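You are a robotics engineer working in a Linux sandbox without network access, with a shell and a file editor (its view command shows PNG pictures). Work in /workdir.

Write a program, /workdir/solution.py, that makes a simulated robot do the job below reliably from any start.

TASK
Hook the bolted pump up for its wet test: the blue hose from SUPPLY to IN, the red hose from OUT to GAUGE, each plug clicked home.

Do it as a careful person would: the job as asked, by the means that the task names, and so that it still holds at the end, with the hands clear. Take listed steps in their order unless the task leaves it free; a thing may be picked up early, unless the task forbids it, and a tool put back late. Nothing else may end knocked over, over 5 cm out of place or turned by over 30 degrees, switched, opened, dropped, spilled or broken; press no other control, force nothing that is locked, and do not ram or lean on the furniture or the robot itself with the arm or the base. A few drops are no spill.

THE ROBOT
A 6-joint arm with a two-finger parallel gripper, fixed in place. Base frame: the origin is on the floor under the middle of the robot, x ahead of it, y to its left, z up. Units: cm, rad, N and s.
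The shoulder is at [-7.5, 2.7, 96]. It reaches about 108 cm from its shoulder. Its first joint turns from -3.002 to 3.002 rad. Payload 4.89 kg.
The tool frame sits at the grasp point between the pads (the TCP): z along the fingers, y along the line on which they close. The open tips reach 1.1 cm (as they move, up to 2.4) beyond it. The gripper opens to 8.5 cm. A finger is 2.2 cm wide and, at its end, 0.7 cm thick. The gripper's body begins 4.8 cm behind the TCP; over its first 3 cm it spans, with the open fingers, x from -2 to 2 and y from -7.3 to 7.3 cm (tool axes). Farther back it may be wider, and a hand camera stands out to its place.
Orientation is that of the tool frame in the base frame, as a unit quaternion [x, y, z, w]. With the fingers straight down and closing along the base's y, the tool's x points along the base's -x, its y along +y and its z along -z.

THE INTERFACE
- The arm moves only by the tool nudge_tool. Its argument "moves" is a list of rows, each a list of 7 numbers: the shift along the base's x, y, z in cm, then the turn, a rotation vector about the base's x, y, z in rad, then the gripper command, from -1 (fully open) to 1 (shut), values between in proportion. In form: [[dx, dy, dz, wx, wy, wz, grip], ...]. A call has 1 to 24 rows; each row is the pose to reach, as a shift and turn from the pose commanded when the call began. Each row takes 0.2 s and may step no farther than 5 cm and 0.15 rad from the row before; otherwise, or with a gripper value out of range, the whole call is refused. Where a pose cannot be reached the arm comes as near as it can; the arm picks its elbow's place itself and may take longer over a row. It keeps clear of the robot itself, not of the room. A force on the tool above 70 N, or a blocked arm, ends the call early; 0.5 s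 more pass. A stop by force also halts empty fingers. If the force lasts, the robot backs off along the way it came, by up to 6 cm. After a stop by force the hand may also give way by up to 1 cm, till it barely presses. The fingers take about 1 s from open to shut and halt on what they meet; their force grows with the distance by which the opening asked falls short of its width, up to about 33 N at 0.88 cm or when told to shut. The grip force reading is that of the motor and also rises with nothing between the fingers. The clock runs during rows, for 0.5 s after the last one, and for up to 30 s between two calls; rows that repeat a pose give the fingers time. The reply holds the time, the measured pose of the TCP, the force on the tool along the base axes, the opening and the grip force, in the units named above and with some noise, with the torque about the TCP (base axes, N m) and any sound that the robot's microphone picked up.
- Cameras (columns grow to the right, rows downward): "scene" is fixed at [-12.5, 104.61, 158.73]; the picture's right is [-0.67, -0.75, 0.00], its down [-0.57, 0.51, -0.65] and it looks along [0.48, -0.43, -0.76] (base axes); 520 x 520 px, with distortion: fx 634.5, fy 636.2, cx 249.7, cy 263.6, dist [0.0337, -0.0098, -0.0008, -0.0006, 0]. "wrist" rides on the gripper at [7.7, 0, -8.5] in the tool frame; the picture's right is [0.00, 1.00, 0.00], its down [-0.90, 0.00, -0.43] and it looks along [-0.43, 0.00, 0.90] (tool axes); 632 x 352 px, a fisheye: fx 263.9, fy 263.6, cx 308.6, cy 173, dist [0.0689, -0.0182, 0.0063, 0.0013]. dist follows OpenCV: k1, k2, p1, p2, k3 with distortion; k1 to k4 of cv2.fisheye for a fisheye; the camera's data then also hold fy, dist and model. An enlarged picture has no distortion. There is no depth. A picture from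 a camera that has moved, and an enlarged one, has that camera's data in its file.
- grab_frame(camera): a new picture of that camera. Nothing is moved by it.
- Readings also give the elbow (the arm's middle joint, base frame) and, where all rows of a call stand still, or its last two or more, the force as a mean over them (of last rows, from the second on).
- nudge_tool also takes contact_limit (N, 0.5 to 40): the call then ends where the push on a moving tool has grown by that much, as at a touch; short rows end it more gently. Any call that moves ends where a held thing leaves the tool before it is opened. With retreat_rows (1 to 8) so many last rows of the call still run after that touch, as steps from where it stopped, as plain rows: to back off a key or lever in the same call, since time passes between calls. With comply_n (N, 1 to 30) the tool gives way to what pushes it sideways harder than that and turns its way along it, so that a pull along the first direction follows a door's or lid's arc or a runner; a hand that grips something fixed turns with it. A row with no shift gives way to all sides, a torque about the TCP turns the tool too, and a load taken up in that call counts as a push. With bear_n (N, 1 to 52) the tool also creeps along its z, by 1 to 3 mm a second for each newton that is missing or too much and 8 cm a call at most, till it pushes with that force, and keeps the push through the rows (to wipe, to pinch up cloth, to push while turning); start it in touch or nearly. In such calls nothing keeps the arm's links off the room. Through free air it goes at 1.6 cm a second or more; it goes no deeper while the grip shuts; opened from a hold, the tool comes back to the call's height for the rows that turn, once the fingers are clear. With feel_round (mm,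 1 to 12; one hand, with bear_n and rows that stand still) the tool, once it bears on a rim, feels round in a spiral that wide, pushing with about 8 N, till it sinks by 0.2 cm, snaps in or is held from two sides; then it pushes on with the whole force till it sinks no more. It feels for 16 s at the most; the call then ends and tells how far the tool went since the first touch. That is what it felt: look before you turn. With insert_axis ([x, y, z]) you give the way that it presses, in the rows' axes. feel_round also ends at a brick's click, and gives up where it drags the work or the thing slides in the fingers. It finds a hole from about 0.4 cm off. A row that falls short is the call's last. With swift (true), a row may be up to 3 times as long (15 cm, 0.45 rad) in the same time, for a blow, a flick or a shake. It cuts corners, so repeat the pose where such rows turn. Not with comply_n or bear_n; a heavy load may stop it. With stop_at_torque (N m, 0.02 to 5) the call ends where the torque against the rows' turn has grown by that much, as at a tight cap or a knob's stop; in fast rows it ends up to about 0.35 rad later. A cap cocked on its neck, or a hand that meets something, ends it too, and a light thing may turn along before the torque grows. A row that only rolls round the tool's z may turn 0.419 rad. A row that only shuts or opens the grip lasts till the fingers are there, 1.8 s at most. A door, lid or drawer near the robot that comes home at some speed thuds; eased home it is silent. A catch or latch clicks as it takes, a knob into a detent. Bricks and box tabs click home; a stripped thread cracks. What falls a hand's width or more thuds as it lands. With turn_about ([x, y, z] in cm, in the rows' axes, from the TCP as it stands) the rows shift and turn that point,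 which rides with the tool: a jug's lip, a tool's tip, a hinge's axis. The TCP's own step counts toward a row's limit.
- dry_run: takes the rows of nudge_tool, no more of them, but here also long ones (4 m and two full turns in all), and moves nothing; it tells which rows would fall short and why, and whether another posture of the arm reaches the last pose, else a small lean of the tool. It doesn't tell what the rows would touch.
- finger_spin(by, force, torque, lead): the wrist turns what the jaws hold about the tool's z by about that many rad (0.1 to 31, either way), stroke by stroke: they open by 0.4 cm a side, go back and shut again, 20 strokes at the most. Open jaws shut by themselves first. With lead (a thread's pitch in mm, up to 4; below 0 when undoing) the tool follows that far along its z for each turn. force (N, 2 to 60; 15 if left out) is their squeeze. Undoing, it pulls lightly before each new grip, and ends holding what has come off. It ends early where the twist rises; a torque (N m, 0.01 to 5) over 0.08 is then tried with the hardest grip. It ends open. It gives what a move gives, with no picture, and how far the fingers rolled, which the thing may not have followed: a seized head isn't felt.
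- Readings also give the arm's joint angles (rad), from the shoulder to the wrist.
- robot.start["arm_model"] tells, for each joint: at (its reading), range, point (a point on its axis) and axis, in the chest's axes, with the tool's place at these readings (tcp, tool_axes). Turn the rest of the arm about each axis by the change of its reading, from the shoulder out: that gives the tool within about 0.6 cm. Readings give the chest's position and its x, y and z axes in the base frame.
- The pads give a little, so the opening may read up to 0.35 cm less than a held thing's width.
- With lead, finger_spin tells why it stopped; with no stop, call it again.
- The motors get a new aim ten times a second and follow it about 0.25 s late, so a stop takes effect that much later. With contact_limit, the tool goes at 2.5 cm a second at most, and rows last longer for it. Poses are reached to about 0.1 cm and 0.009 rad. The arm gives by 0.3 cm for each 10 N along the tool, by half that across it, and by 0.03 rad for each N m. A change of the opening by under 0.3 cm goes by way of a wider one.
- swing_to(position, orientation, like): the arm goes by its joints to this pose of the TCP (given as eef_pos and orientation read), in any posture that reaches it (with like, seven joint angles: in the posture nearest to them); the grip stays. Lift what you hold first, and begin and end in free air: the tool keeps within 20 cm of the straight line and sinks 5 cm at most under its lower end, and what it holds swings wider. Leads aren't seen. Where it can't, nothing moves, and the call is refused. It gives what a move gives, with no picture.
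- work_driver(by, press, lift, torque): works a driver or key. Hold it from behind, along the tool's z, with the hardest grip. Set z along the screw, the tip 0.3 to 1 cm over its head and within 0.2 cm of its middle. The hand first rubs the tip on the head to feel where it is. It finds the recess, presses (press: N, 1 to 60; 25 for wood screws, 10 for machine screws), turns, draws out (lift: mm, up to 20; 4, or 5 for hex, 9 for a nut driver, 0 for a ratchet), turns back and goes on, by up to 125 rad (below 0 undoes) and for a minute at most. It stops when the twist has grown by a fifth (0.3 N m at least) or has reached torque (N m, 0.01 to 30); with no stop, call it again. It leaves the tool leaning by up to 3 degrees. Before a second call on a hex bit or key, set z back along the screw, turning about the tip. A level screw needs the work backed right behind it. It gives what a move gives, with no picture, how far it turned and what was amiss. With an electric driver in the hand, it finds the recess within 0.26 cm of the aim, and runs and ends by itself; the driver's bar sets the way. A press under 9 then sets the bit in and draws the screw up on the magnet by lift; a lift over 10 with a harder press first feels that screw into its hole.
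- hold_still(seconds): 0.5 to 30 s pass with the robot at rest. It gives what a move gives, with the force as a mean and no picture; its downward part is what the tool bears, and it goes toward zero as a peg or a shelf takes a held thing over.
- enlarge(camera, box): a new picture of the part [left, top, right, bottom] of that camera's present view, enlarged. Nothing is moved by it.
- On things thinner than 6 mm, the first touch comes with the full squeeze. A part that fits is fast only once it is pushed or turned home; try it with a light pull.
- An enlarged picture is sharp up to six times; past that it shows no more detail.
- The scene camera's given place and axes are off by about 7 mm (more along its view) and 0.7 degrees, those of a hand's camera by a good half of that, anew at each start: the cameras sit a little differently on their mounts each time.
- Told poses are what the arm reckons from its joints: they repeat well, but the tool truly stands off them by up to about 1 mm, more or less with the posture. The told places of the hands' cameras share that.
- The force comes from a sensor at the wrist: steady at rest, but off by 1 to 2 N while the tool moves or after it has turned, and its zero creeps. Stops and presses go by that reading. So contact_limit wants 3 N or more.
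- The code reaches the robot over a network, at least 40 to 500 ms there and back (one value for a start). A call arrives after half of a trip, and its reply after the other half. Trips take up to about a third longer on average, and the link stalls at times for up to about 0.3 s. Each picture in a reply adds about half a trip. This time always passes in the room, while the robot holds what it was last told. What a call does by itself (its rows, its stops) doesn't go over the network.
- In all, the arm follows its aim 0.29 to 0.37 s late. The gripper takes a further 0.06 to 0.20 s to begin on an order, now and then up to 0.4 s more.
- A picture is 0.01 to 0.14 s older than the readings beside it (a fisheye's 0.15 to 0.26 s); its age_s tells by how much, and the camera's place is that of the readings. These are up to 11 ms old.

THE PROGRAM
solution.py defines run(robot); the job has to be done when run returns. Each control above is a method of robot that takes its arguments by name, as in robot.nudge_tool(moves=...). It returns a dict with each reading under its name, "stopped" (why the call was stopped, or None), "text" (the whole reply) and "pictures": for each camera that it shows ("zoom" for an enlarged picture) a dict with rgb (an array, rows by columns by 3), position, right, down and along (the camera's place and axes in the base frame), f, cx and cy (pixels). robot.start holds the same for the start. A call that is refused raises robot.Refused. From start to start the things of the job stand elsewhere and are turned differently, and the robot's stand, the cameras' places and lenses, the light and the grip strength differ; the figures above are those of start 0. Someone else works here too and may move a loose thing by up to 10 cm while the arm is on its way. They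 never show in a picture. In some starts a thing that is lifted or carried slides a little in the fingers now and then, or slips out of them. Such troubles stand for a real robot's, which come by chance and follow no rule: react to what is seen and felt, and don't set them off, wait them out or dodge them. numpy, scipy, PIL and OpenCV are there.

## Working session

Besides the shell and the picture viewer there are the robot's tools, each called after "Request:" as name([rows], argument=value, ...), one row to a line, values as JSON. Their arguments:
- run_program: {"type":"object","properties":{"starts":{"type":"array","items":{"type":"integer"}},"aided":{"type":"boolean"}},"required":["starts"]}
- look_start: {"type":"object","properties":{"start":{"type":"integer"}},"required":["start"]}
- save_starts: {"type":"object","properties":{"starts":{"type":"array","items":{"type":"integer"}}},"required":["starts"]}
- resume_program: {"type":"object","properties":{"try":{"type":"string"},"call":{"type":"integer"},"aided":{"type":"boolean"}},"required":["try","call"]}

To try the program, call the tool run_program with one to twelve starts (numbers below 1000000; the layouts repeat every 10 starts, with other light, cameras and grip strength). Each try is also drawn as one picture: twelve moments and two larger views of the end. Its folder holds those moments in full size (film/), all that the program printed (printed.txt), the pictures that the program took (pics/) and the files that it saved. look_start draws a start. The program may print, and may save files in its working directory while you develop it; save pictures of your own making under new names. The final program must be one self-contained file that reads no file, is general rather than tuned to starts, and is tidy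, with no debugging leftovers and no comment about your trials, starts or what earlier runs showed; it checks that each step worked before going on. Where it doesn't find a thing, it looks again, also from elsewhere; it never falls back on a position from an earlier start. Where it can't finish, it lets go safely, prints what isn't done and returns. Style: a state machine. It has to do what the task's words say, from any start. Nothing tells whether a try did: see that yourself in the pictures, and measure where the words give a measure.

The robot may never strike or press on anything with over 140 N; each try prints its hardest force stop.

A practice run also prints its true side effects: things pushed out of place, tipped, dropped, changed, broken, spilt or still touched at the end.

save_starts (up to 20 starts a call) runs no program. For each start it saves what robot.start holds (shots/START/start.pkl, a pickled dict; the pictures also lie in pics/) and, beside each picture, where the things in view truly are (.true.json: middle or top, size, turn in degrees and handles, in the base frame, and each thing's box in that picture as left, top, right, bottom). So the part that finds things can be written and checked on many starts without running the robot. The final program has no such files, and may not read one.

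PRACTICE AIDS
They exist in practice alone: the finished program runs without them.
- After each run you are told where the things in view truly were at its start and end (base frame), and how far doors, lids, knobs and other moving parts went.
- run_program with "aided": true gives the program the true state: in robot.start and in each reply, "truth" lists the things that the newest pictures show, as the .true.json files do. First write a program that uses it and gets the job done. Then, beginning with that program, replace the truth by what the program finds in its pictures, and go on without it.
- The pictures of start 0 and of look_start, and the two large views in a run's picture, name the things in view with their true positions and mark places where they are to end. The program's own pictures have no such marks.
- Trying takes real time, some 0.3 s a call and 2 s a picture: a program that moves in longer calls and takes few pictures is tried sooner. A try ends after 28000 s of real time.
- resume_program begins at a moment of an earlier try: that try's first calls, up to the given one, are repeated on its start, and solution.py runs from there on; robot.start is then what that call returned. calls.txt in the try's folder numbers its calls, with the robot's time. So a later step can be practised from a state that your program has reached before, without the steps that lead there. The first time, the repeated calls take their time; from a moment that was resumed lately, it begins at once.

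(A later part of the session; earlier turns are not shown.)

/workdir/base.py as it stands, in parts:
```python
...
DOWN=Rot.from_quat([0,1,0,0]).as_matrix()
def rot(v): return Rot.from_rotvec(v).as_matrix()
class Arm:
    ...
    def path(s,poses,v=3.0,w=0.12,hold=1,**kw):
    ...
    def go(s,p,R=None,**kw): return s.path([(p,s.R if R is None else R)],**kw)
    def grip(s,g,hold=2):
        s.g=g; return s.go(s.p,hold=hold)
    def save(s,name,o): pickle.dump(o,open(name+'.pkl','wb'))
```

Request:
run_program(starts=[0], aided=true)

```text
start 0: the program ran to its end; ended at 19 s after 11 calls; force stops 0; side effects: none; picture: runs/002_start0/film.png
truly, at the start (base frame, cm): blue test hose middle [26.5, 46.8, 74.5]; blue hose plug middle [23.0, 57.8, 74.8], turned 7.0 degrees; blue hose plug middle [31.0, 57.5, 74.8], turned 8.0 degrees; red test hose middle [25.3, 88.4, 74.5]; red hose plug middle [23.4, 77.0, 74.8], turned 21.0 degrees; red hose plug middle [31.3, 78.5, 74.8], turned 21.0 degrees
truly, at the end (base frame, cm): blue test hose middle [26.5, 46.8, 74.5]; blue hose plug middle [23.0, 57.8, 74.8], turned 7.0 degrees; blue hose plug middle [31.0, 57.5, 74.8], turned 8.0 degrees; red test hose middle [25.3, 88.4, 74.5]; red hose plug middle [23.4, 77.0, 74.8], turned 21.0 degrees; red hose plug middle [31.3, 78.5, 74.8], turned 21.0 degrees; hook-up chart middle [72.8, 66.6, 87.3], turned -84.0 degrees
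28, 0.15]
gripper_width: 8.53
gripper_force: 0.0
joint angles: [0.73, 0.674, 0.0, 2.19, 3.454, 1.016, 2.468]
elbow: [25.3, 18.19, 129.2]
joints allow a turn about the tool's z of: [0.524, -5.411]
chest position: [0.0, -0.0, 96.0]
chest axes: [[1.0, 0.0, 0.0], [0.0, 1.0, 0.0], [0.0, 0.0, 1.0]]
4.19 times; it has an f, cx and cy of its own {'position': array([31.03, 56.88, 91.37]), 'right': array([1.    , 0.004 , 0.0043]), 'down': array([ 0.0052, -0.9418, -0.336 ]), 'along': array([ 0.0027,  0.3361, -0.9418]), 'f': 1105.1, 'cx': 309.2, 'cy': 100.6, 'age_s': 0.223} (632, 632, 3)
time_s: 17.1
eef_pos: [45.03, 57.5, 91.98]
orientation: [0.002, 0.995, -0.001, -0.101]
force: [-0.6, 0.1, -1.4]
mean force: [-0.27, -0.31, -1.43]
ft_torque: [-0.01, -0.03, 0.0]
gripper_width: 8.53
gripper_force: 0.0
joint angles: [0.733, 0.613, 0.0, 1.311, 1.772, 1.436, 0.724]
elbow: [23.72, 16.9, 130.8]
joints allow a turn about the tool's z of: [2.269, -3.665]
chest position: [0.0, -0.0, 96.0]
chest axes: [[1.0, 0.0, 0.0], [0.0, 1.0, 0.0], [0.0, 0.0, 1.0]]
taken dict_keys(['stopped', 'text', 'taken', 'truth', 'pictures'])
{'stopped': None, 'text': 'would fall short: row 1, 2 (row 1: joint 3 at its end (1 is at the shoulder); short by 18.9 cm and 0.0 rad; no clear posture reaches the last pose from here)', 'would fall short': 'row 1, 2 (row 1: joint 3 at its end (1 is at the shoulder); short by 18.9 cm and 0.0 rad; no clear posture reaches the last pose from here)', 'truth': [{'name': 'blue test hose', 'centre': [26.5, 46.8, 74.5], 'corners': [[23.3, 41.2, 74.4], [29.2, 41.0, 74.4], [30.9, 55.0, 74.8], [22.9, 55.3, 74.8]], 'top_z': 74.8}, {'name': 'blue hose plug', 'centre': [23.0, 57.8, 74.8], 'size': [1.6, 1.8, 5.0], 'yaw': 7.0, 'tilt': 90, 'foot_top_z': [74.0, 75.6]}, {'name': 'blue hose plug',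 'centre': [31.0, 57.5, 74.8], 'size': [1.6, 1.8, 5.0], 'yaw': 8.0, 'tilt': 90, 'foot_top_z': [74.0, 75.6]}, {'name': 'red test hose', 'centre': [25.3, 88.4, 74.5], 'corners': [[21.3, 93.5, 74.4], [22.9, 79.5, 74.8], [30.8, 80.9, 74.8], [27.2, 94.6, 74.4]], 'top_z': 74.8}, {'name': 'red hose plug', 'centre': [23.4, 77.0, 74.8], 'size': [1.6, 1.8, 5.0], 'yaw': 21.0, 'tilt': 90, 'foot_top_z': [74.0, 75.6]}, {'name': 'red hose plug', 'centre': [31.3, 78.5, 74.8], 'size': [1.6, 1.8, 5.0], 'yaw': 21.0, 'tilt': 90, 'foot_top_z': [74.0, 75.6]}, {'name': 'hook-up chart', 'centre': [72.8, 66.6, 87.3], 'size': [42.0, 19.3, 26.5], 'yaw': -84.0, 'tilt': 0, 'foot_top_z': [74.0, 100.5]}], 'pictures': {}}
```

```bash
cd /workdir/runs/002_start0; ls . pics; cat calls.txt; head -40 printed.txt | cut -c1-300; cd /workdir; cat > mont.py <<'E'
import sys,cv2,numpy as np
def mont(files,out,cols=3,h=480,w=None,label=True):
    ims=[]
    for f in files:
        im=cv2.imread(f) if isinstance(f,str) else f
        ww=w or h
        s=min(h/im.shape[0],ww/im.shape[1])
        im=cv2.resize(im,None,fx=s,fy=s,interpolation=cv2.INTER_AREA if s<1 else cv2.INTER_CUBIC)[:h,:ww]
        c=np.zeros((h,ww,3),np.uint8); c[:im.shape[0],:im.shape[1]]=im
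        if label and isinstance(f,str): cv2.putText(c,f.replace('runs/','').replace('/pics','').replace('.png',''),(3,14),0,0.45,(0,255,255),1)
        ims.append(c)
    while len(ims)%cols: ims.append(np.zeros_like(ims[0]))
    cv2.imwrite(out,np.vstack([np.hstack(ims[i:i+cols]) for i in range(0,len(ims),cols)]))
if __name__=='__main__':
    mont(sys.argv[5:],sys.argv[1],int(sys.argv[2]),int(sys.argv[3]),int(sys.argv[4]))
E
python3 mont.py v/m.png 3 520 520 runs/002_start0/pics/*zoom.png
```

```text
.:
a0.pkl
a1.pkl
a2.pkl
a3.pkl
a4.pkl
a5.pkl
a6.pkl
a7.pkl
calls.txt
film
film.png
pics
printed.txt
solution.py

pics:
000_scene.json
000_scene.png
000_wrist.json
000_wrist.png
004_zoom.json
004_zoom.png
005_zoom.json
005_zoom.png
006_zoom.json
006_zoom.png
007_zoom.json
007_zoom.png
011_zoom.json
011_zoom.png
012_wrist.json
012_wrist.png
1 3.4 s nudge_tool
2 8.0 s nudge_tool
3 8.4 s enlarge
4 9.0 s enlarge
5 9.6 s enlarge
6 10.2 s enlarge
7 12.6 s nudge_tool
8 17.1 s nudge_tool
9 17.5 s enlarge
10 18.2 s grab_frame
11 18.8 s dry_run
time_s: 3.4
eef_pos: [30.02, 60.04, 104.99]
orientation: [0.0, 1.0, 0.0, 0.0]
force: [-0.1, 0.0, -0.1]
mean force: [0.05, 0.11, -0.11]
ft_torque: [0.0, 0.0, 0.0]
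gripper_width: 8.53
gripper_force: 0.1
joint angles: [0.981, 0.351, 0.0, 1.391, 1.744, 1.571, 0.981]
elbow: [13.61, 12.61, 135.89]
joints allow a turn about the tool's z of: [1.92, -4.014]
chest position: [0.0, -0.0, 96.0]
chest axes: [[1.0, 0.0, 0.0], [0.0, 1.0, 0.0], [0.0, 0.0, 1.0]] dict_keys(['stopped', 'text', 'time_s', 'eef_pos', 'orientation', 'force', 'mean force', 'ft_torque', 'gripper_width', 'gripper_force', 'joint angles', 'elbow', "joints allow a turn about the tool's z of", 'chest position', 'chest axes'
[[-2.22044605e-16  1.00000000e+00  0.00000000e+00]
 [ 7.07106781e-01  1.57009246e-16  7.07106781e-01]
 [ 7.07106781e-01  1.57009246e-16 -7.07106781e-01]]
time_s: 8.0
eef_pos: [31.07, 57.5, 79.96]
orientation: [0.652, 0.654, 0.272, -0.27]
force: [1.8, -3.3, 0.9]
mean force: [2.04, -3.24, 1.05]
ft_torque: [0.14, 0.28, 0.15]
gripper_width: 8.53
gripper_force: 0.0
joint angles: [0.73, 0.674, 0.0, 2.19, 3.454, 1.016, 2.468]
elbow: [25.3, 18.19, 129.2]
joints allow a turn about the tool's z of: [0.524, -5.411]
chest position: [0.0, -0.0, 96.0]
chest axes: [[1.0, 0.0, 0.0], [0.0, 1.0, 0.0], [0.0, 0.0, 1.0]]
4.19 times; it has an f, cx and cy of its own {'position': array([31.03, 56.88, 91.37]), 'right': array([1.    , 0.004 , 0.0043]), 'down': array([ 0.0052, -0.9418, -0.336 ]), 'along': array([ 0.0027,  0.3361, -0.9418]), 'f': 1105.1, 'cx': 309.2, 'cy': 100.6, 'age_s': 0.223} (632, 632, 3)
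time_s: 17.1
eef_pos: [45.03, 57.5, 91.98]
orientation: [0.002, 0.995, -0.001, -0.101]
force: [-0.6, 0.1, -1.4]
mean force: [-0.27, -0.31, -1.43]
ft_torque: [-0.01, -0.03, 0.0]
gripper_width: 8.53
gripper_force: 0.0
joint angles: [0.733, 0.613, 0.0, 1.311, 1.772, 1.436, 0.724]
elbow: [23.72, 16.9, 130.8]
```

View /workdir/v/m.png

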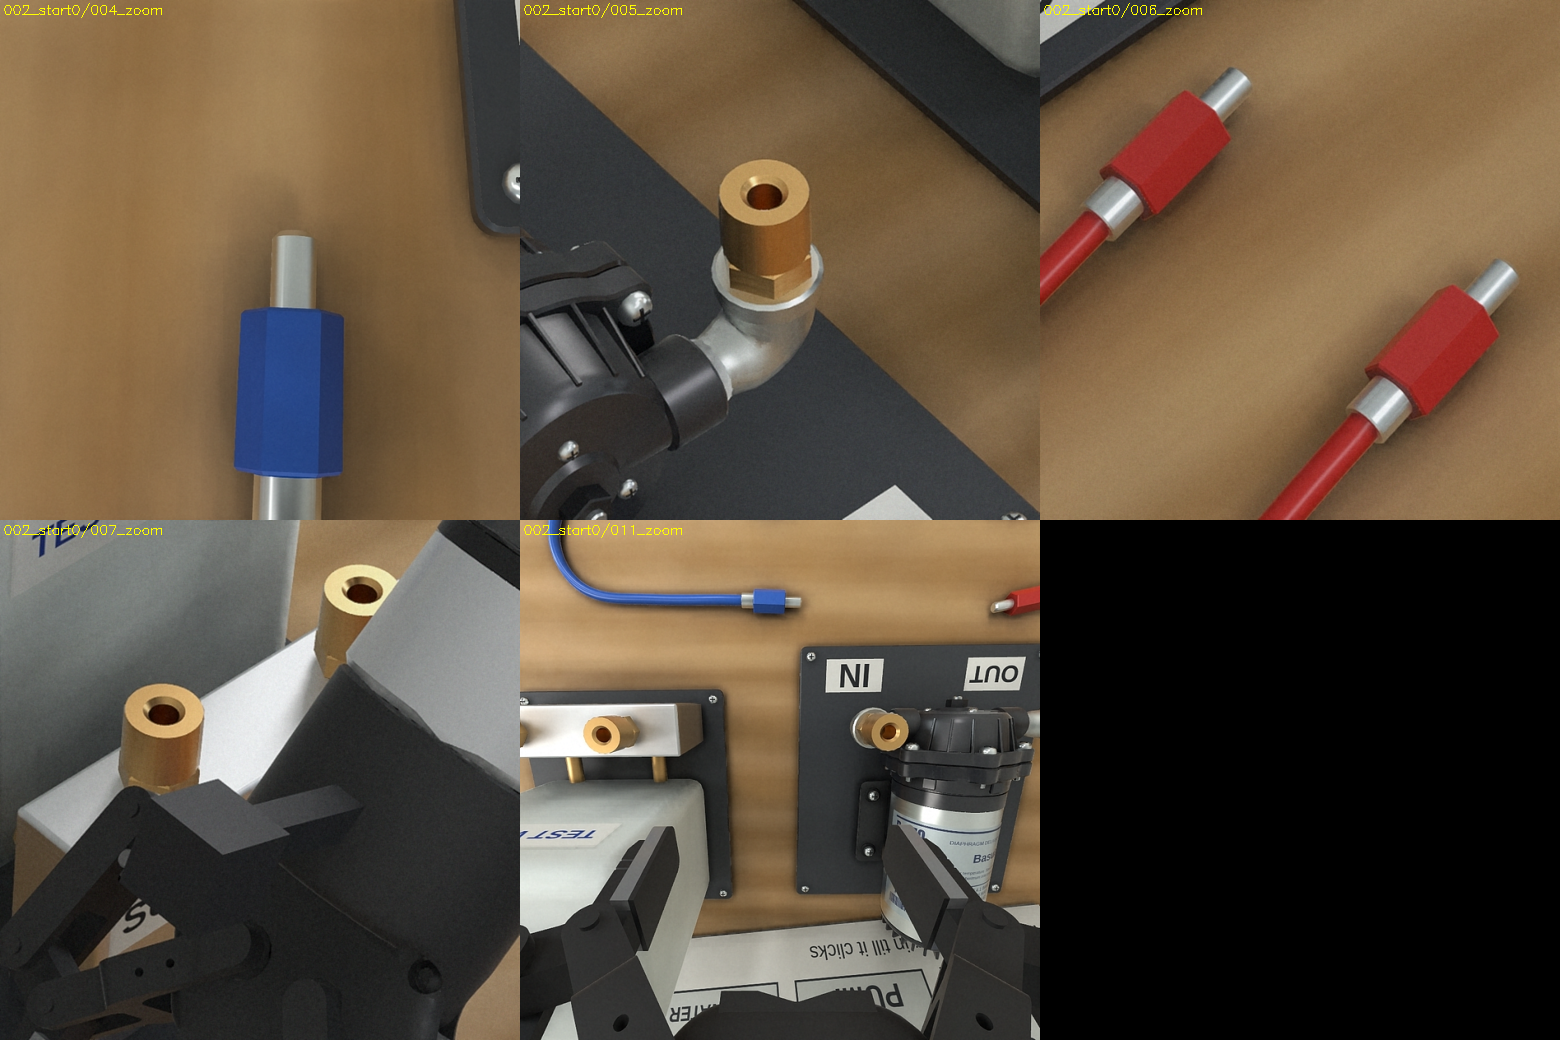

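View /workdir/runs/002_start0/film.png

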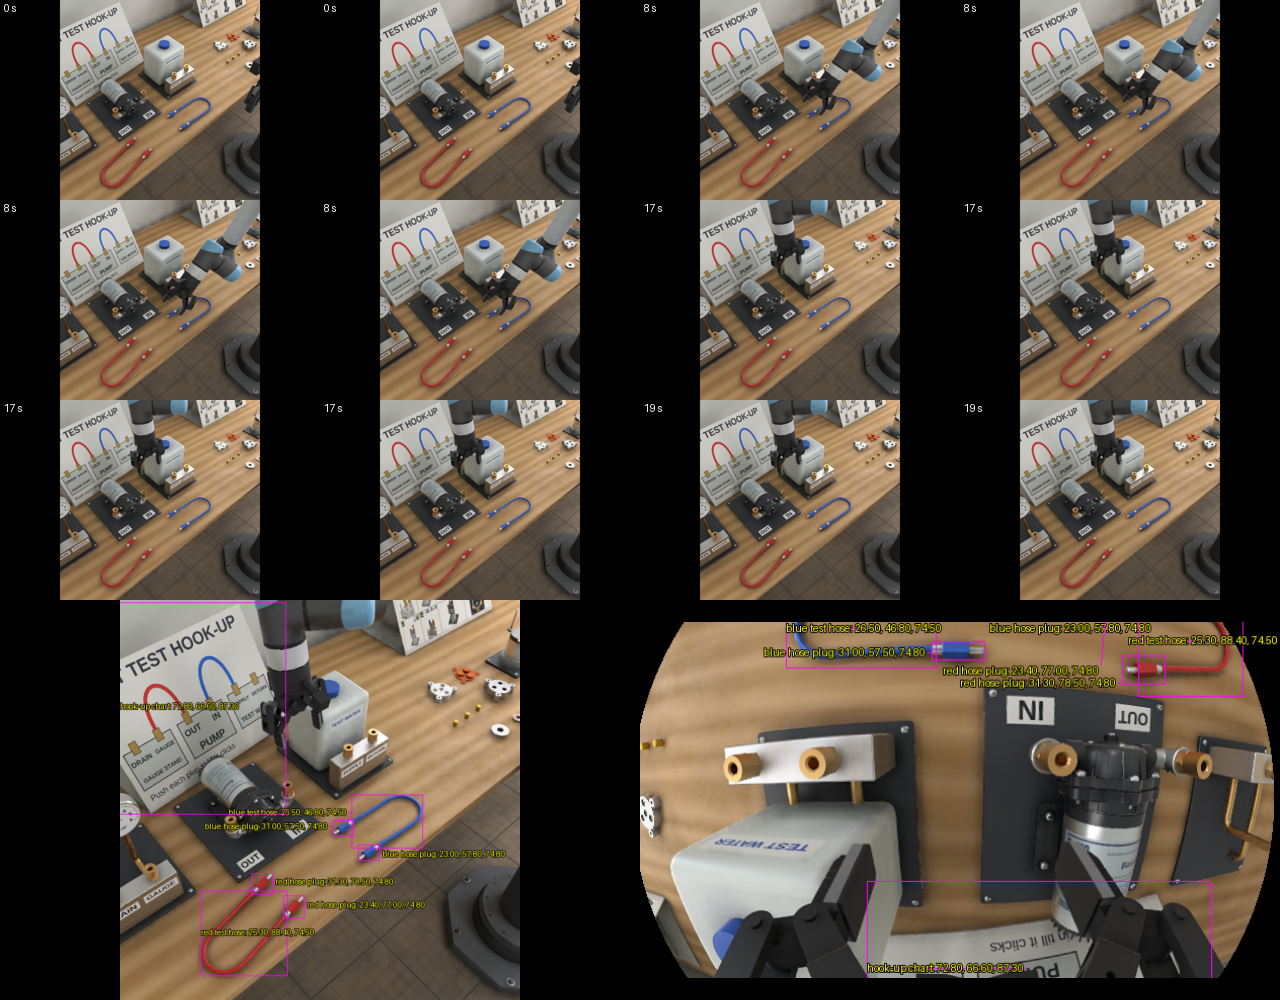

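```bash
cd /workdir; cat > geo.py <<'E'
import numpy as np,cv2,pickle,json
def axes(c): return np.array([c['right'],c['down'],c['along']],float).T
def rays(c,uv):
    uv=np.asarray(uv,float).reshape(-1,1,2)
    K=np.array([[c['f'],0,c['cx']],[0,c.get('fy',c['f']),c['cy']],[0,0,1]])
    if c.get('model')=='fisheye': n=cv2.fisheye.undistortPoints(uv,K,np.array(c['dist'],float))
    else: n=cv2.undistortPoints(uv,K,np.array(c.get('dist',[0,0,0,0]),float))
    n=n.reshape(-1,2); d=np.c_[n,np.ones(len(n))]@axes(c).T
    return d/np.linalg.norm(d,axis=1)[:,None]
def tri(obs):
    A=np.zeros((3,3));b=np.zeros(3)
    for c,uv in obs:
        d=rays(c,uv)[0];M=np.eye(3)-np.outer(d,d);A+=M;b+=M@c['position']
    p=np.linalg.solve(A,b)
    return p,[np.linalg.norm(np.cross(p-c['position'],rays(c,uv)[0])) for c,uv in obs]
def onz(c,uv,z):
    d=rays(c,uv);o=np.array(c['position']);return o+d*((z-o[2])/d[:,2])[:,None]
def load(f):
    c=json.load(open(f[:-4]+'.json'));c['rgb']=cv2.imread(f)[:,:,::-1].copy()
    for k in('position','right','down','along'): c[k]=np.array(c[k])
    return c
E
python3 -c "
from geo import *
d='runs/002_start0/pics/'
a=load(d+'011_zoom.png');b=load(d+'005_zoom.png');c=load(d+'007_zoom.png');w=load(d+'000_wrist.png');s=load(d+'000_scene.png')
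k=632/520
print(a['rgb'].shape,b['rgb'].shape,a['f'],a['cx'],a['cy'])
print(tri([(a,[(889-520)*k,(733-520)*k]),(b,[764-520,193])]))
print(tri([(a,[(601-520)*k,(735-520)*k]),(c,[164,710-520])]))
print(onz(s,[[270,113]],92),onz(s,[[40,348]],84))
print(pickle.load(open('runs/002_start0/a0.pkl','rb'))['pictures'])
S=[load(f'shots/{i}/pics/000_scene.png') for i in range(20)]
print('gauge',tri([(S[3],[253,698-520]),(S[13],[728-520,153])]))
print('cap',tri([(S[4],[922-520,801-520]),(S[14],[1548-1040,279])]))
print('gauge',tri([(S[6],[93,303]),(S[16],[808-520,655-520])]))
print('cap',tri([(S[6],[241,143]),(S[16],[969-520,846-520])]))
print('gsock',tri([(S[6],[138,343]),(S[16],[769-520,687-520])]))
print('dsock',tri([(S[6],[106,377]),(S[16],[757-520,664-520])]))
print('out',tri([(S[6],[196,280]),(S[16],[806-520,744-520])]))
print('in',tri([(S[6],[234,238]),(S[16],[837-520,798-520])]))
print('sup',tri([(S[6],[274,197]),(S[16],[885-520,873-520])]))
print('ret',tri([(S[6],[290,177]),(S[16],[913-520,914-520])]))
"
cat > e2.py <<'E'
def run(robot):
    a=Arm(robot,grip=0)
    def shot(tag):
        r=robot.enlarge(camera='scene',box=[100,60,440,400])
        print(tag,a.last['eef_pos'],a.last.get('mean force'),a.last['ft_torque'],a.last['gripper_width'])
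        for t in r['truth']:
            if 'blue' in t['name']: print('   ',{k:v for k,v in t.items() if k not in('box','size')})
    R=rot([np.pi/4,0,0])@rot([0,0,-np.pi/2])@DOWN
    a.path([([25,57.5,100],R),([23,57.9,80],R)],hold=3); shot('above')
    r=a.go([23,57.9,75.9],R,hold=1,contact_limit=5); print(r['text'])
    r=a.grip(1,5); print(r['text']); shot('grip'); robot.enlarge(camera='wrist',box=[200,110,420,330])
    a.go([23,57.9,85],R,hold=4); shot('85');robot.enlarge(camera='wrist',box=[200,110,420,330])
    a.go([25,57.9,95],R,hold=4); shot('95')
    R2=rot([-np.pi/2,0,0])@R
    a.go([28,52,95],R2,hold=4); shot('turned');robot.enlarge(camera='wrist',box=[200,110,420,330])
    a.go([28,52,105],R2,hold=6); shot('high')
    R3=rot([0,0,np.pi/2])@R2
    a.go([32,52,105],R3,hold=6); shot('yawed')
    a.go([32,52,86],R3,hold=6); shot('low')
    print(a.last['text'])
E
cat base.py e2.py > solution.py
```

```text
(632, 632, 3) (520, 520, 3) 348.6 298.0 308.5
(array([40.67230599, 64.05777658, 86.24874505]), [np.float64(0.13511716539535026), np.float64(0.13511716539536006)])
(array([40.79222405, 47.30236717, 85.35258029]), [np.float64(0.6937012109025669), np.float64(0.6937012109025554)])
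[[53.01812989 41.50951988 92.        ]] [[42.90462483 94.11438722 84.        ]]
{}
gauge (array([46.55830748, 86.54082396, 93.77752947]), [np.float64(0.6879890641017724), np.float64(0.6879890641017946)])
cap (array([48.65247087, 34.30114778, 94.4157307 ]), [np.float64(0.4442331908920394), np.float64(0.4442331908920488)])
gauge (array([59.49304625, 83.93868538, 91.11286899]), [np.float64(0.8619787851571997), np.float64(0.8619787851571632)])
cap (array([61.8651998 , 33.20179253, 93.39960324]), [np.float64(0.3469118443868629), np.float64(0.34691184438686423)])
gsock (array([50.70534313, 83.87988533, 85.81275359]), [np.float64(0.7813246144793539), np.float64(0.7813246144793539)])
dsock (array([51.03842891, 91.4408117 , 85.68697712]), [np.float64(0.960749307102918), np.float64(0.9607493071029017)])
out (array([51.03470063, 66.97386627, 85.47694105]), [np.float64(0.8274829745818136), np.float64(0.8274829745818242)])
in (array([50.86360605, 53.46971922, 85.48516915]), [np.float64(0.5344348329754943), np.float64(0.5344348329754997)])
sup (array([50.80316281, 37.20306463, 85.40377943]), [np.float64(0.7697773922084924), np.float64(0.7697773922085124)])
ret (array([50.94131575, 29.31838032, 85.93858132]), [np.float64(0.727044491148064), np.float64(0.7270444911480319)])
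```

Request:
run_program(starts=[0], aided=true)

```text
start 0: the program ran to its end; ended at 42 s after 21 calls; force stops 0; side effects: wt blue a is still touched; picture: runs/003_start0/film.png
truly, at the start (base frame, cm): blue test hose middle [26.5, 46.8, 74.5]; blue hose plug middle [23.0, 57.8, 74.8], turned 7.0 degrees; blue hose plug middle [31.0, 57.5, 74.8], turned 8.0 degrees; red test hose middle [25.3, 88.4, 74.5]; red hose plug middle [23.4, 77.0, 74.8], turned 21.0 degrees; red hose plug middle [31.3, 78.5, 74.8], turned 21.0 degrees
truly, at the end (base frame, cm): blue test hose middle [36.5, 59.5, 90.8]; blue hose plug middle [33.7, 52.0, 86.0], turned -1.0 degrees; blue hose plug middle [36.5, 59.8, 76.5], turned -12.0 degrees; red test hose middle [25.3, 88.4, 74.5]; red hose plug middle [23.4, 77.0, 74.8], turned 21.0 degrees; red hose plug middle [31.3, 78.5, 74.8], turned 21.0 degrees; piston middle [37.0, 12.4, 74.8], turned -90.0 degrees; hook-up chart middle [72.8, 66.6, 87.3], turned -84.0 degrees
p_z': [92.4, 94.1]}
    {'name': 'blue hose plug', 'centre': [31.9, 57.7, 75.2], 'yaw': 177.0, 'tilt': 71, 'foot_top_z': [73.2, 77.1]}
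turned [28.0, 52.07, 94.99] [-0.11, 1.26, 8.66] [0.83, -0.11, 0.05] 1.81
    {'name': 'blue test hose', 'centre': [35.6, 46.6, 96.3], 'corners': [[28.0, 50.2, 98.5], [40.1, 44.7, 98.3], [40.2, 44.8, 96.4], [27.9, 50.3, 97.5]], 'top_z': 103.2}
    {'name': 'blue hose plug', 'centre': [28.0, 50.4, 95.0], 'yaw': -90.0, 'tilt': 2, 'foot_top_z': [92.5, 97.6]}
    {'name': 'blue hose plug', 'centre': [35.2, 47.2, 80.6], 'yaw': -108.0, 'tilt': 13, 'foot_top_z': [77.9, 83.2]}
high [28.01, 51.96, 104.95] [-0.22, 1.28, 8.38] [0.78, -0.09, 0.04] 1.81
    {'name': 'blue test hose', 'centre': [35.7, 46.7, 106.2], 'corners': [[27.9, 50.2, 107.5], [40.3, 44.9, 108.1], [40.3, 44.9, 107.2], [27.9, 50.2, 107.5]], 'top_z': 113.1}
    {'name': 'blue hose plug', 'centre': [28.0, 50.3, 105.0], 'yaw': -90.0, 'tilt': 2, 'foot_top_z': [102.4, 107.5]}
    {'name': 'blue hose plug', 'centre': [35.1, 47.3, 90.5], 'yaw': -107.0, 'tilt': 13, 'foot_top_z': [87.8, 93.1]}
yawed [31.97, 51.98, 105.02] [-0.35, 3.98, 4.05] [-0.32, 0.35, -0.35] 1.81
    {'name': 'blue test hose', 'centre': [37.3, 59.7, 106.3], 'corners': [[33.7, 51.9, 107.5], [33.8, 51.9, 108.5], [39.1, 64.2, 108.3], [39.1, 64.3, 107.3]], 'top_z': 113.2}
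    {'name': 'blue hose plug', 'centre': [33.7, 52.0, 105.0], 'yaw': -1.0, 'tilt': 2, 'foot_top_z': [102.5, 107.6]}
    {'name': 'blue hose plug', 'centre': [36.8, 59.3, 90.6], 'yaw': -17.0, 'tilt': 12, 'foot_top_z': [87.9, 93.2]}
low [32.02, 52.02, 86.02] [-0.33, 3.62, 4.06] [-0.29, 0.35, -0.33] 1.81
    {'name': 'blue test hose', 'centre': [36.5, 59.5, 90.8], 'corners': [[33.8, 52.0, 88.5], [33.9, 52.0, 89.5], [37.9, 64.6, 92.5], [37.9, 64.6, 92.5]], 'top_z': 97.5}
    {'name': 'blue hose plug', 'centre': [33.7, 52.0, 86.0], 'yaw': -1.0, 'tilt': 2, 'foot_top_z': [83.5, 88.6]}
    {'name': 'blue hose plug', 'centre': [36.5, 59.8, 76.5], 'yaw': -12.0, 'tilt': 13, 'foot_top_z': [73.8, 79.2]}
time_s: 40.8
eef_pos: [32.02, 52.02, 86.02]
orientation: [0.001, 0.923, 0.001, 0.384]
force: [-0.3, 3.6, 4.3]
mean force: [-0.33, 3.62, 4.06]
ft_torque: [-0.29, 0.35, -0.33]
gripper_width: 1.81
gripper_force: 33.3
joint angles: [1.147, 0.529, 0.0, 2.066, 2.991, 2.274, 1.002]
elbow: [14.19, 19.8, 132.72]
joints allow a turn about the tool's z of: [1.92, -4.014]
chest position: [0.0, -0.0, 96.0]
chest axes: [[1.0, 0.0, 0.0], [0.0, 1.0, 0.0], [0.0, 0.0, 1.0]]
```

```bash
cd /workdir; grep -v -E '^(chest|joint|elbow|orient|time)' runs/003_start0/printed.txt | head -36 | cut -c1-220;python3 mont.py v/m.png 4 400 400 runs/003_start0/pics/*zoom.png
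```

```text
above [23.0, 57.92, 79.99] [2.13, -3.27, 0.96] [0.15, 0.25, 0.15] 4.28
    {'name': 'blue test hose', 'centre': [26.5, 46.8, 74.5], 'corners': [[23.3, 41.2, 74.4], [29.2, 41.0, 74.4], [30.9, 55.0, 74.8], [22.9, 55.3, 74.8]], 'top_z': 74.8}
    {'name': 'blue hose plug', 'centre': [23.0, 57.8, 74.8], 'yaw': 7.0, 'tilt': 90, 'foot_top_z': [74.0, 75.6]}
    {'name': 'blue hose plug', 'centre': [31.0, 57.5, 74.8], 'yaw': 8.0, 'tilt': 90, 'foot_top_z': [74.0, 75.6]}
STOP time_s: 10.5
eef_pos: [23.0, 57.87, 76.33]
force: [-0.2, -0.3, 1.0]
ft_torque: [0.0, -0.01, -0.01]
gripper_width: 4.28
gripper_force: 0.1
stopped in row 3: the force on the tool changed by as much as was asked; the commanded pose now lies on the row's line, as far along as the tool got
eef_pos: [23.0, 57.87, 76.33]
force: [-0.2, -0.3, 1.0]
ft_torque: [0.0, -0.01, -0.01]
gripper_width: 4.28
gripper_force: 0.1
stopped in row 3: the force on the tool changed by as much as was asked; the commanded pose now lies on the row's line, as far along as the tool got
eef_pos: [22.97, 57.86, 76.47]
force: [-0.1, -0.7, 4.5]
mean force: [-0.24, -0.6, 3.6]
ft_torque: [0.06, 0.0, -0.01]
gripper_width: 1.81
gripper_force: 32.9
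grip [22.97, 57.86, 76.47] [-0.24, -0.6, 3.6] [0.06, 0.0, -0.01] 1.81
    {'name': 'blue test hose', 'centre': [26.5, 46.8, 74.5], 'corners': [[23.3, 41.2, 74.4], [29.2, 41.0, 74.4], [30.9, 55.0, 74.8], [22.9, 55.3, 74.8]], 'top_z': 74.8}
    {'name': 'blue hose plug', 'centre': [23.0, 57.8, 74.8], 'yaw': -19.0, 'tilt': 90, 'foot_top_z': [74.0, 75.6]}
    {'name': 'blue hose plug', 'centre': [31.0, 57.5, 74.8], 'yaw': 8.0, 'tilt': 90, 'foot_top_z': [74.0, 75.6]}
85 [23.01, 57.88, 84.98] [-0.27, -0.3, -0.81] [0.1, -0.03, -0.04] 1.81
    {'name': 'blue test hose', 'centre': [25.7, 47.1, 77.9], 'corners': [[22.8, 41.4, 78.2], [27.2, 41.5, 75.1], [31.2, 55.0, 74.9], [22.9, 55.3, 83.3]], 'top_z': 83.3}
    {'name': 'blue hose plug', 'centre': [23.0, 57.8, 83.3], 'yaw': -41.0, 'tilt': 90, 'foot_top_z': [82.5, 84.1]}
    {'name': 'blue hose plug', 'centre': [31.6, 57.5, 74.9], 'yaw': 170.0, 'tilt': 90, 'foot_top_z': [73.7, 76.1]}
95 [24.98, 57.94, 94.98] [0.03, -0.1, -0.91] [0.07, -0.01, -0.03] 1.81
    {'name': 'blue test hose', 'centre': [26.8, 47.9, 84.4], 'corners': [[24.6, 42.5, 85.9], [27.0, 42.3, 82.0], [31.4, 55.4, 76.0], [24.9, 55.4, 93.2]], 'top_z': 93.2}
    {'name': 'blue hose plug', 'centre': [25.0, 57.9, 93.3], 'yaw': 93.0, 'tilt': 91, 'foot_top_z': [92.4, 94.1]}
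    {'name': 'blue hose plug', 'centre': [31.9, 57.7, 75.2], 'yaw': 177.0, 'tilt': 71, 'foot_top_z': [73.2, 77.1]}
turned [28.0, 52.07, 94.99] [-0.11, 1.26, 8.66] [0.83, -0.11, 0.05] 1.81
```

View /workdir/v/m.png

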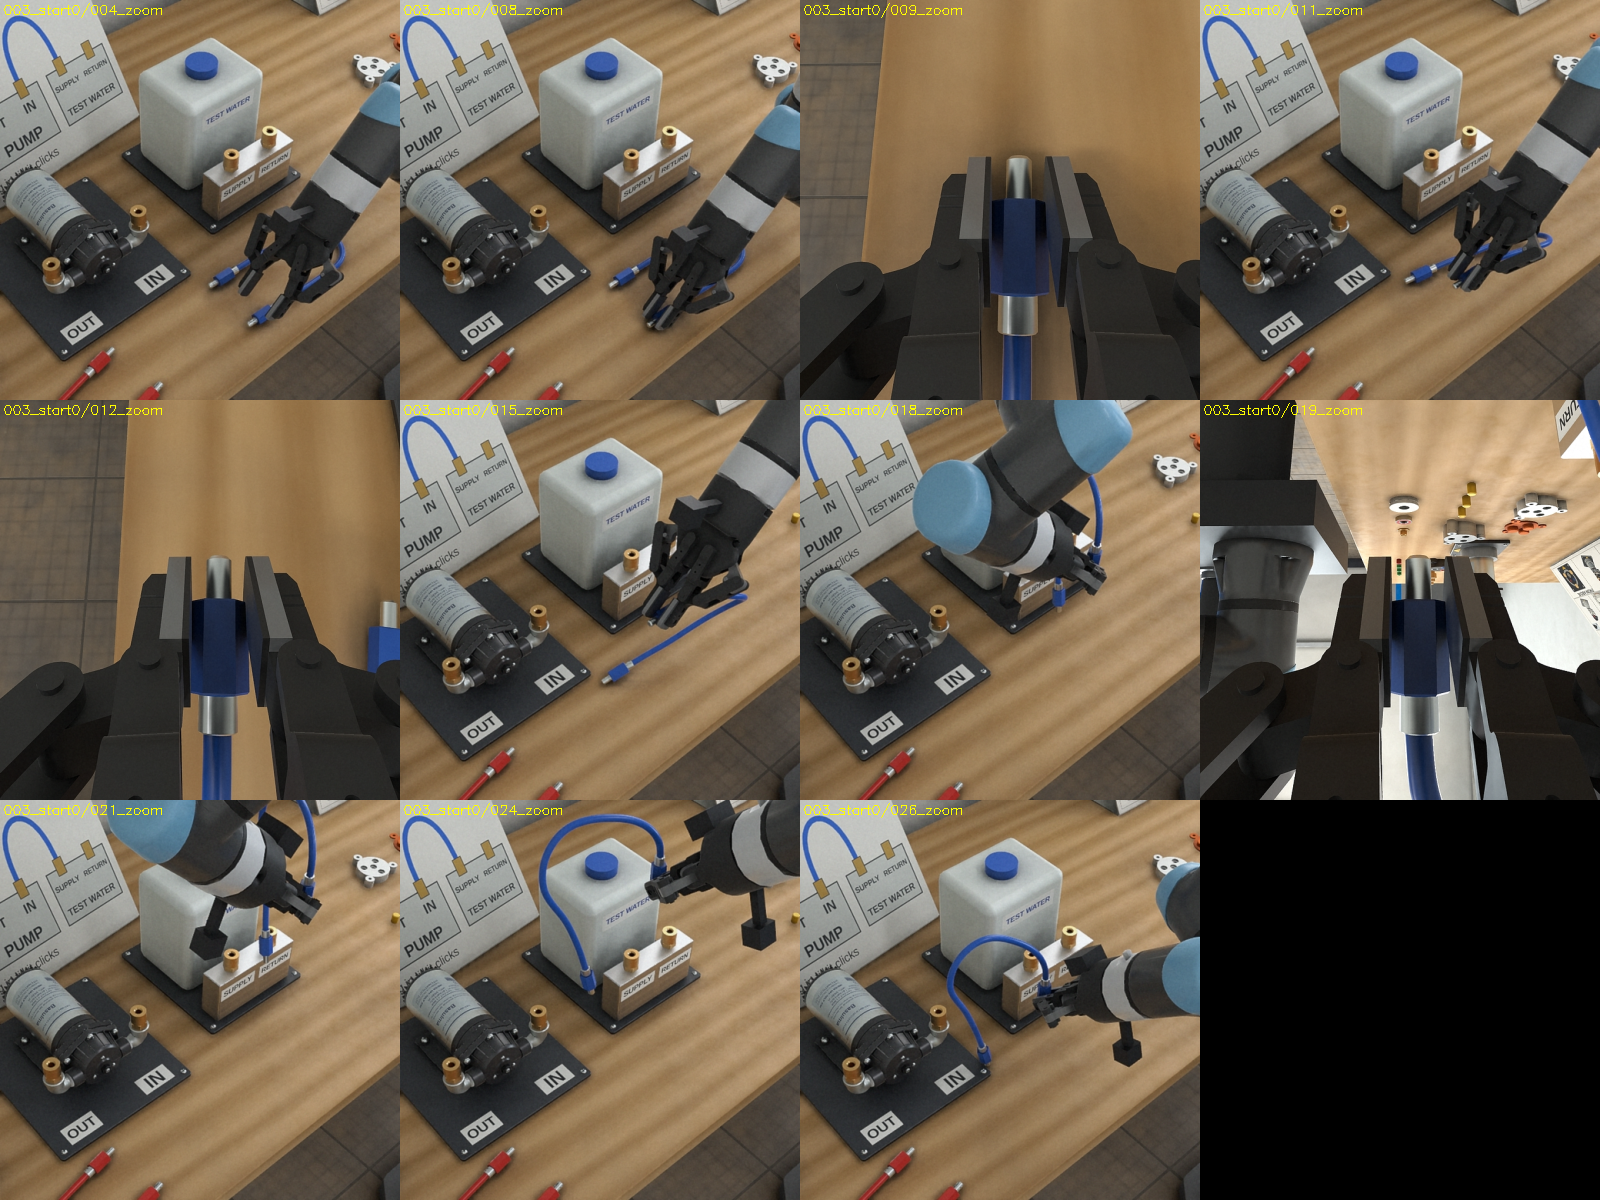

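```bash
cd /workdir; python3 -c "
import pickle,numpy as np
for i in range(20):
    s=pickle.load(open(f'shots/{i}/start.pkl','rb'));m=s['arm_model'];w=s['pictures']['wrist']
    P=np.array(m['point']);A=np.array(m['axis']);n=A[1]
    from scipy.spatial.transform import Rotation as Rot
    R=Rot.from_quat(s['orientation']).as_matrix()
    f=lambda v:np.linalg.norm(v-n*(v@n))
    print(i,P[0],np.round([(P[k]-P[0])@n for k in (1,3,4,5)],2),np.round([f(P[3]-P[1]),f(P[4]-P[3]),(P[6]-P[5])@A[5],(np.array(m['tcp'])-P[5])@A[6]],2),np.round(R.T@(w['position']-s['eef_pos']),2),np.round(R.T@w['along'],3),w['f'],s['pictures']['scene']['f'],m['range'][4],m['range'][6],s['gripper_width'])
    c=s['pictures']['scene'];print('      aim',np.round(c['position']+c['along']*(80-c['position'][2])/c['along'][2],1))
"; grep -i -E 'sound|click' -r runs/003_start0/printed.txt; ls runs/003_start0/film; python3 -c "
import cv2;print(cv2.imread('/workdir/runs/003_start0/film/'+sorted(__import__('os').listdir('/workdir/runs/003_start0/film'))[0]).shape)"
```

```text
0 [6. 0. 0.] [13.8  0.7  0.7 13.4] [ 42.5  39.2 -10.   24.2] [ 7.66 -0.02 -8.45] [-0.43   0.001  0.903] 263.9 634.5 [-1.15192, 4.76475] [-3.05433, 3.05433] 8.53
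      aim [37.6 60.  80. ]
1 [6. 0. 0.] [13.8  0.7  0.7 13.4] [ 42.5   39.21 -10.    24.2 ] [ 7.71 -0.02 -8.46] [-0.43  -0.     0.903] 263.9 502.4 [-1.15192, 4.76475] [-3.05433, 3.05433] 8.51
      aim [36.8 48.3 80. ]
2 [6. 0. 0.] [13.8  0.7  0.7 13.4] [ 42.5   39.2  -10.    24.21] [ 7.7  -0.03 -8.42] [-0.429  0.     0.903] 263.9 668.3 [-1.15192, 4.76475] [-3.05433, 3.05433] 8.53
      aim [50.2 66.4 80. ]
3 [6. 0. 0.] [13.8   0.7   0.7  13.41] [ 42.5   39.19 -10.    24.2 ] [ 7.74  0.   -8.45] [-0.43  -0.     0.903] 263.9 600.2 [-1.15192, 4.76475] [-3.05433, 3.05433] 8.52
      aim [41.7 82.7 80. ]
4 [6. 0. 0.] [13.8  0.7  0.7 13.4] [ 42.5   39.2  -10.    24.21] [ 7.64  0.05 -8.45] [-0.431  0.001  0.902] 263.9 494.4 [-1.15192, 4.76475] [-3.05433, 3.05433] 8.51
      aim [35.3 58.  80. ]
5 [6. 0. 0.] [13.8   0.7   0.7  13.41] [ 42.5  39.2 -10.   24.2] [ 7.64  0.   -8.46] [-0.431  0.     0.902] 263.9 501.3 [-1.15192, 4.76475] [-3.05433, 3.05433] 8.53
      aim [37.9 62.6 80. ]
6 [6. 0. 0.] [13.8  0.7  0.7 13.4] [ 42.5   39.19 -10.01  24.21] [ 7.68  0.04 -8.43] [-0.431  0.     0.902] 263.9 461.8 [-1.15192, 4.76475] [-3.05433, 3.05433] 8.5
      aim [46.3 53.7 80. ]
7 [6. 0. 0.] [13.8  0.7  0.7 13.4] [ 42.5  39.2 -10.   24.2] [ 7.72  0.02 -8.45] [-0.431  0.001  0.902] 263.9 475.0 [-1.15192, 4.76475] [-3.05433, 3.05433] 8.51
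      aim [41.8 56.1 80. ]
8 [6. 0. 0.] [13.8   0.7   0.7  13.41] [ 42.5  39.2 -10.   24.2] [ 7.72 -0.01 -8.43] [-0.431 -0.     0.902] 263.9 459.0 [-1.15192, 4.76475] [-3.05433, 3.05433] 8.51
      aim [49.8 56.8 80. ]
9 [6. 0. 0.] [13.8  0.7  0.7 13.4] [ 42.5   39.21 -10.    24.21] [ 7.66  0.01 -8.45] [-0.429 -0.     0.903] 263.9 640.0 [-1.15192, 4.76475] [-3.05433, 3.05433] 8.51
      aim [40.5 63.8 80. ]
10 [6. 0. 0.] [13.8  0.7  0.7 13.4] [ 42.5   39.2  -10.01  24.2 ] [ 7.75  0.04 -8.46] [-0.431 -0.002  0.902] 263.9 494.9 [-1.15192, 4.76475] [-3.05433, 3.05433] 8.51
      aim [37.7 50.3 80. ]
11 [6. 0. 0.] [13.8  0.7  0.7 13.4] [ 42.5   39.2  -10.01  24.21] [ 7.73 -0.06 -8.45] [-0.43  -0.     0.903] 263.9 476.6 [-1.15192, 4.76475] [-3.05433, 3.05433] 8.53
      aim [37.4 44.7 80. ]
12 [6. 0. 0.] [13.8  0.7  0.7 13.4] [ 42.5   39.2  -10.01  24.2 ] [ 7.66 -0.02 -8.43] [-0.43   0.001  0.903] 263.9 553.9 [-1.15192, 4.76475] [-3.05433, 3.05433] 8.53
      aim [36.9 68.4 80. ]
13 [6. 0. 0.] [13.8  0.7  0.7 13.4] [ 42.5   39.2  -10.    24.21] [ 7.64  0.01 -8.3 ] [-0.43   0.001  0.903] 263.9 715.8 [-1.15192, 4.76475] [-3.05433, 3.05433] 8.53
      aim [47.5 74.2 80. ]
14 [6. 0. 0.] [13.8   0.71  0.7  13.4 ] [ 42.5  39.2 -10.   24.2] [ 7.67  0.03 -8.46] [-0.43   0.001  0.903] 263.9 601.2 [-1.15192, 4.76475] [-3.05433, 3.05433] 8.51
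      aim [29.6 66.8 80. ]
15 [6. 0. 0.] [13.8  0.7  0.7 13.4] [ 42.51  39.2  -10.    24.21] [ 7.65  0.02 -8.45] [-0.431  0.     0.903] 263.9 569.8 [-1.15192, 4.76475] [-3.05433, 3.05433] 8.51
      aim [38.5 61.7 80. ]
16 [6. 0. 0.] [13.8   0.7   0.71 13.4 ] [ 42.5  39.2 -10.   24.2] [ 7.69  0.05 -8.46] [-0.43   0.001  0.903] 263.9 527.7 [-1.15192, 4.76475] [-3.05433, 3.05433] 8.53
      aim [43.2 65.1 80. ]
17 [6. 0. 0.] [13.8   0.71  0.7  13.4 ] [ 42.5   39.21 -10.    24.2 ] [ 7.71  0.05 -8.46] [-0.429 -0.001  0.903] 263.9 478.3 [-1.15192, 4.76475] [-3.05433, 3.05433] 8.51
      aim [43.2 59.6 80. ]
18 [6. 0. 0.] [13.8  0.7  0.7 13.4] [ 42.5   39.2  -10.    24.21] [ 7.73  0.01 -8.45] [-0.43  -0.002  0.903] 263.9 502.0 [-1.15192, 4.76475] [-3.05433, 3.05433] 8.51
      aim [51.6 56.6 80. ]
19 [6. 0. 0.] [13.8  0.7  0.7 13.4] [ 42.5   39.2  -10.    24.21] [ 7.63  0.06 -8.43] [-0.43  -0.001  0.903] 263.9 479.7 [-1.15192, 4.76475] [-3.05433, 3.05433] 8.51
      aim [44.9 49.5 80. ]
00_0s.png
01_6s.png
02_6s.png
03_14s.png
04_14s.png
05_22s.png
06_22s.png
07_27s.png
08_27s.png
09_37s.png
10_37s.png
11_42s.png
(400, 640, 3)
```

```bash
cd /workdir; cat > e3.py <<'E'
def run(robot):
    a=Arm(robot,grip=0)
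    c=robot.start['pictures']['scene']
    C=c['position']+c['along']*(80-c['position'][2])/c['along'][2]
    if abs(c['f']-634.5)<.01:
        for k,R in enumerate([np.c_[-c['right'],c['along'],c['down']], np.c_[c['along'],c['right'],c['down']]]):
            print(np.linalg.det(R))
            if np.linalg.det(R)<0: R[:,1]*=-1
            p=c['position']+c['along']*75+c['down']*14+c['right']*8
            r=a.go(p,R,hold=4); print(r['eef_pos'],r['orientation'],r['joint angles']); a.save(f'g{k}',r)
            robot.enlarge(camera='scene',box=[160,100,480,420])
    a.g=-1
    for k,y in enumerate([40,55,70,80]):
        R=rot([0.1*max(0,k-1),0,0])@DOWN
        r=a.go([36,y,106],R,hold=3)
        z=robot.enlarge(camera='wrist',box=[140,0,480,260])['pictures']['zoom']
        Rm=Rot.from_quat(r['orientation']).as_matrix()
        print(r['eef_pos'],r['joint angles'],Rm.T@(z['position']-r['eef_pos']),Rm.T@z['along'])
    for i in range(3):
        r=robot.hold_still(seconds=0.5);z=robot.grab_frame(camera='wrist')['pictures']['wrist'];print(r['eef_pos'],r['orientation'],z['position'],z['along'])
        if abs(c['f']-634.5)>.01: break
E
cat base.py e3.py > solution.py
```

```text
(no output)
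```

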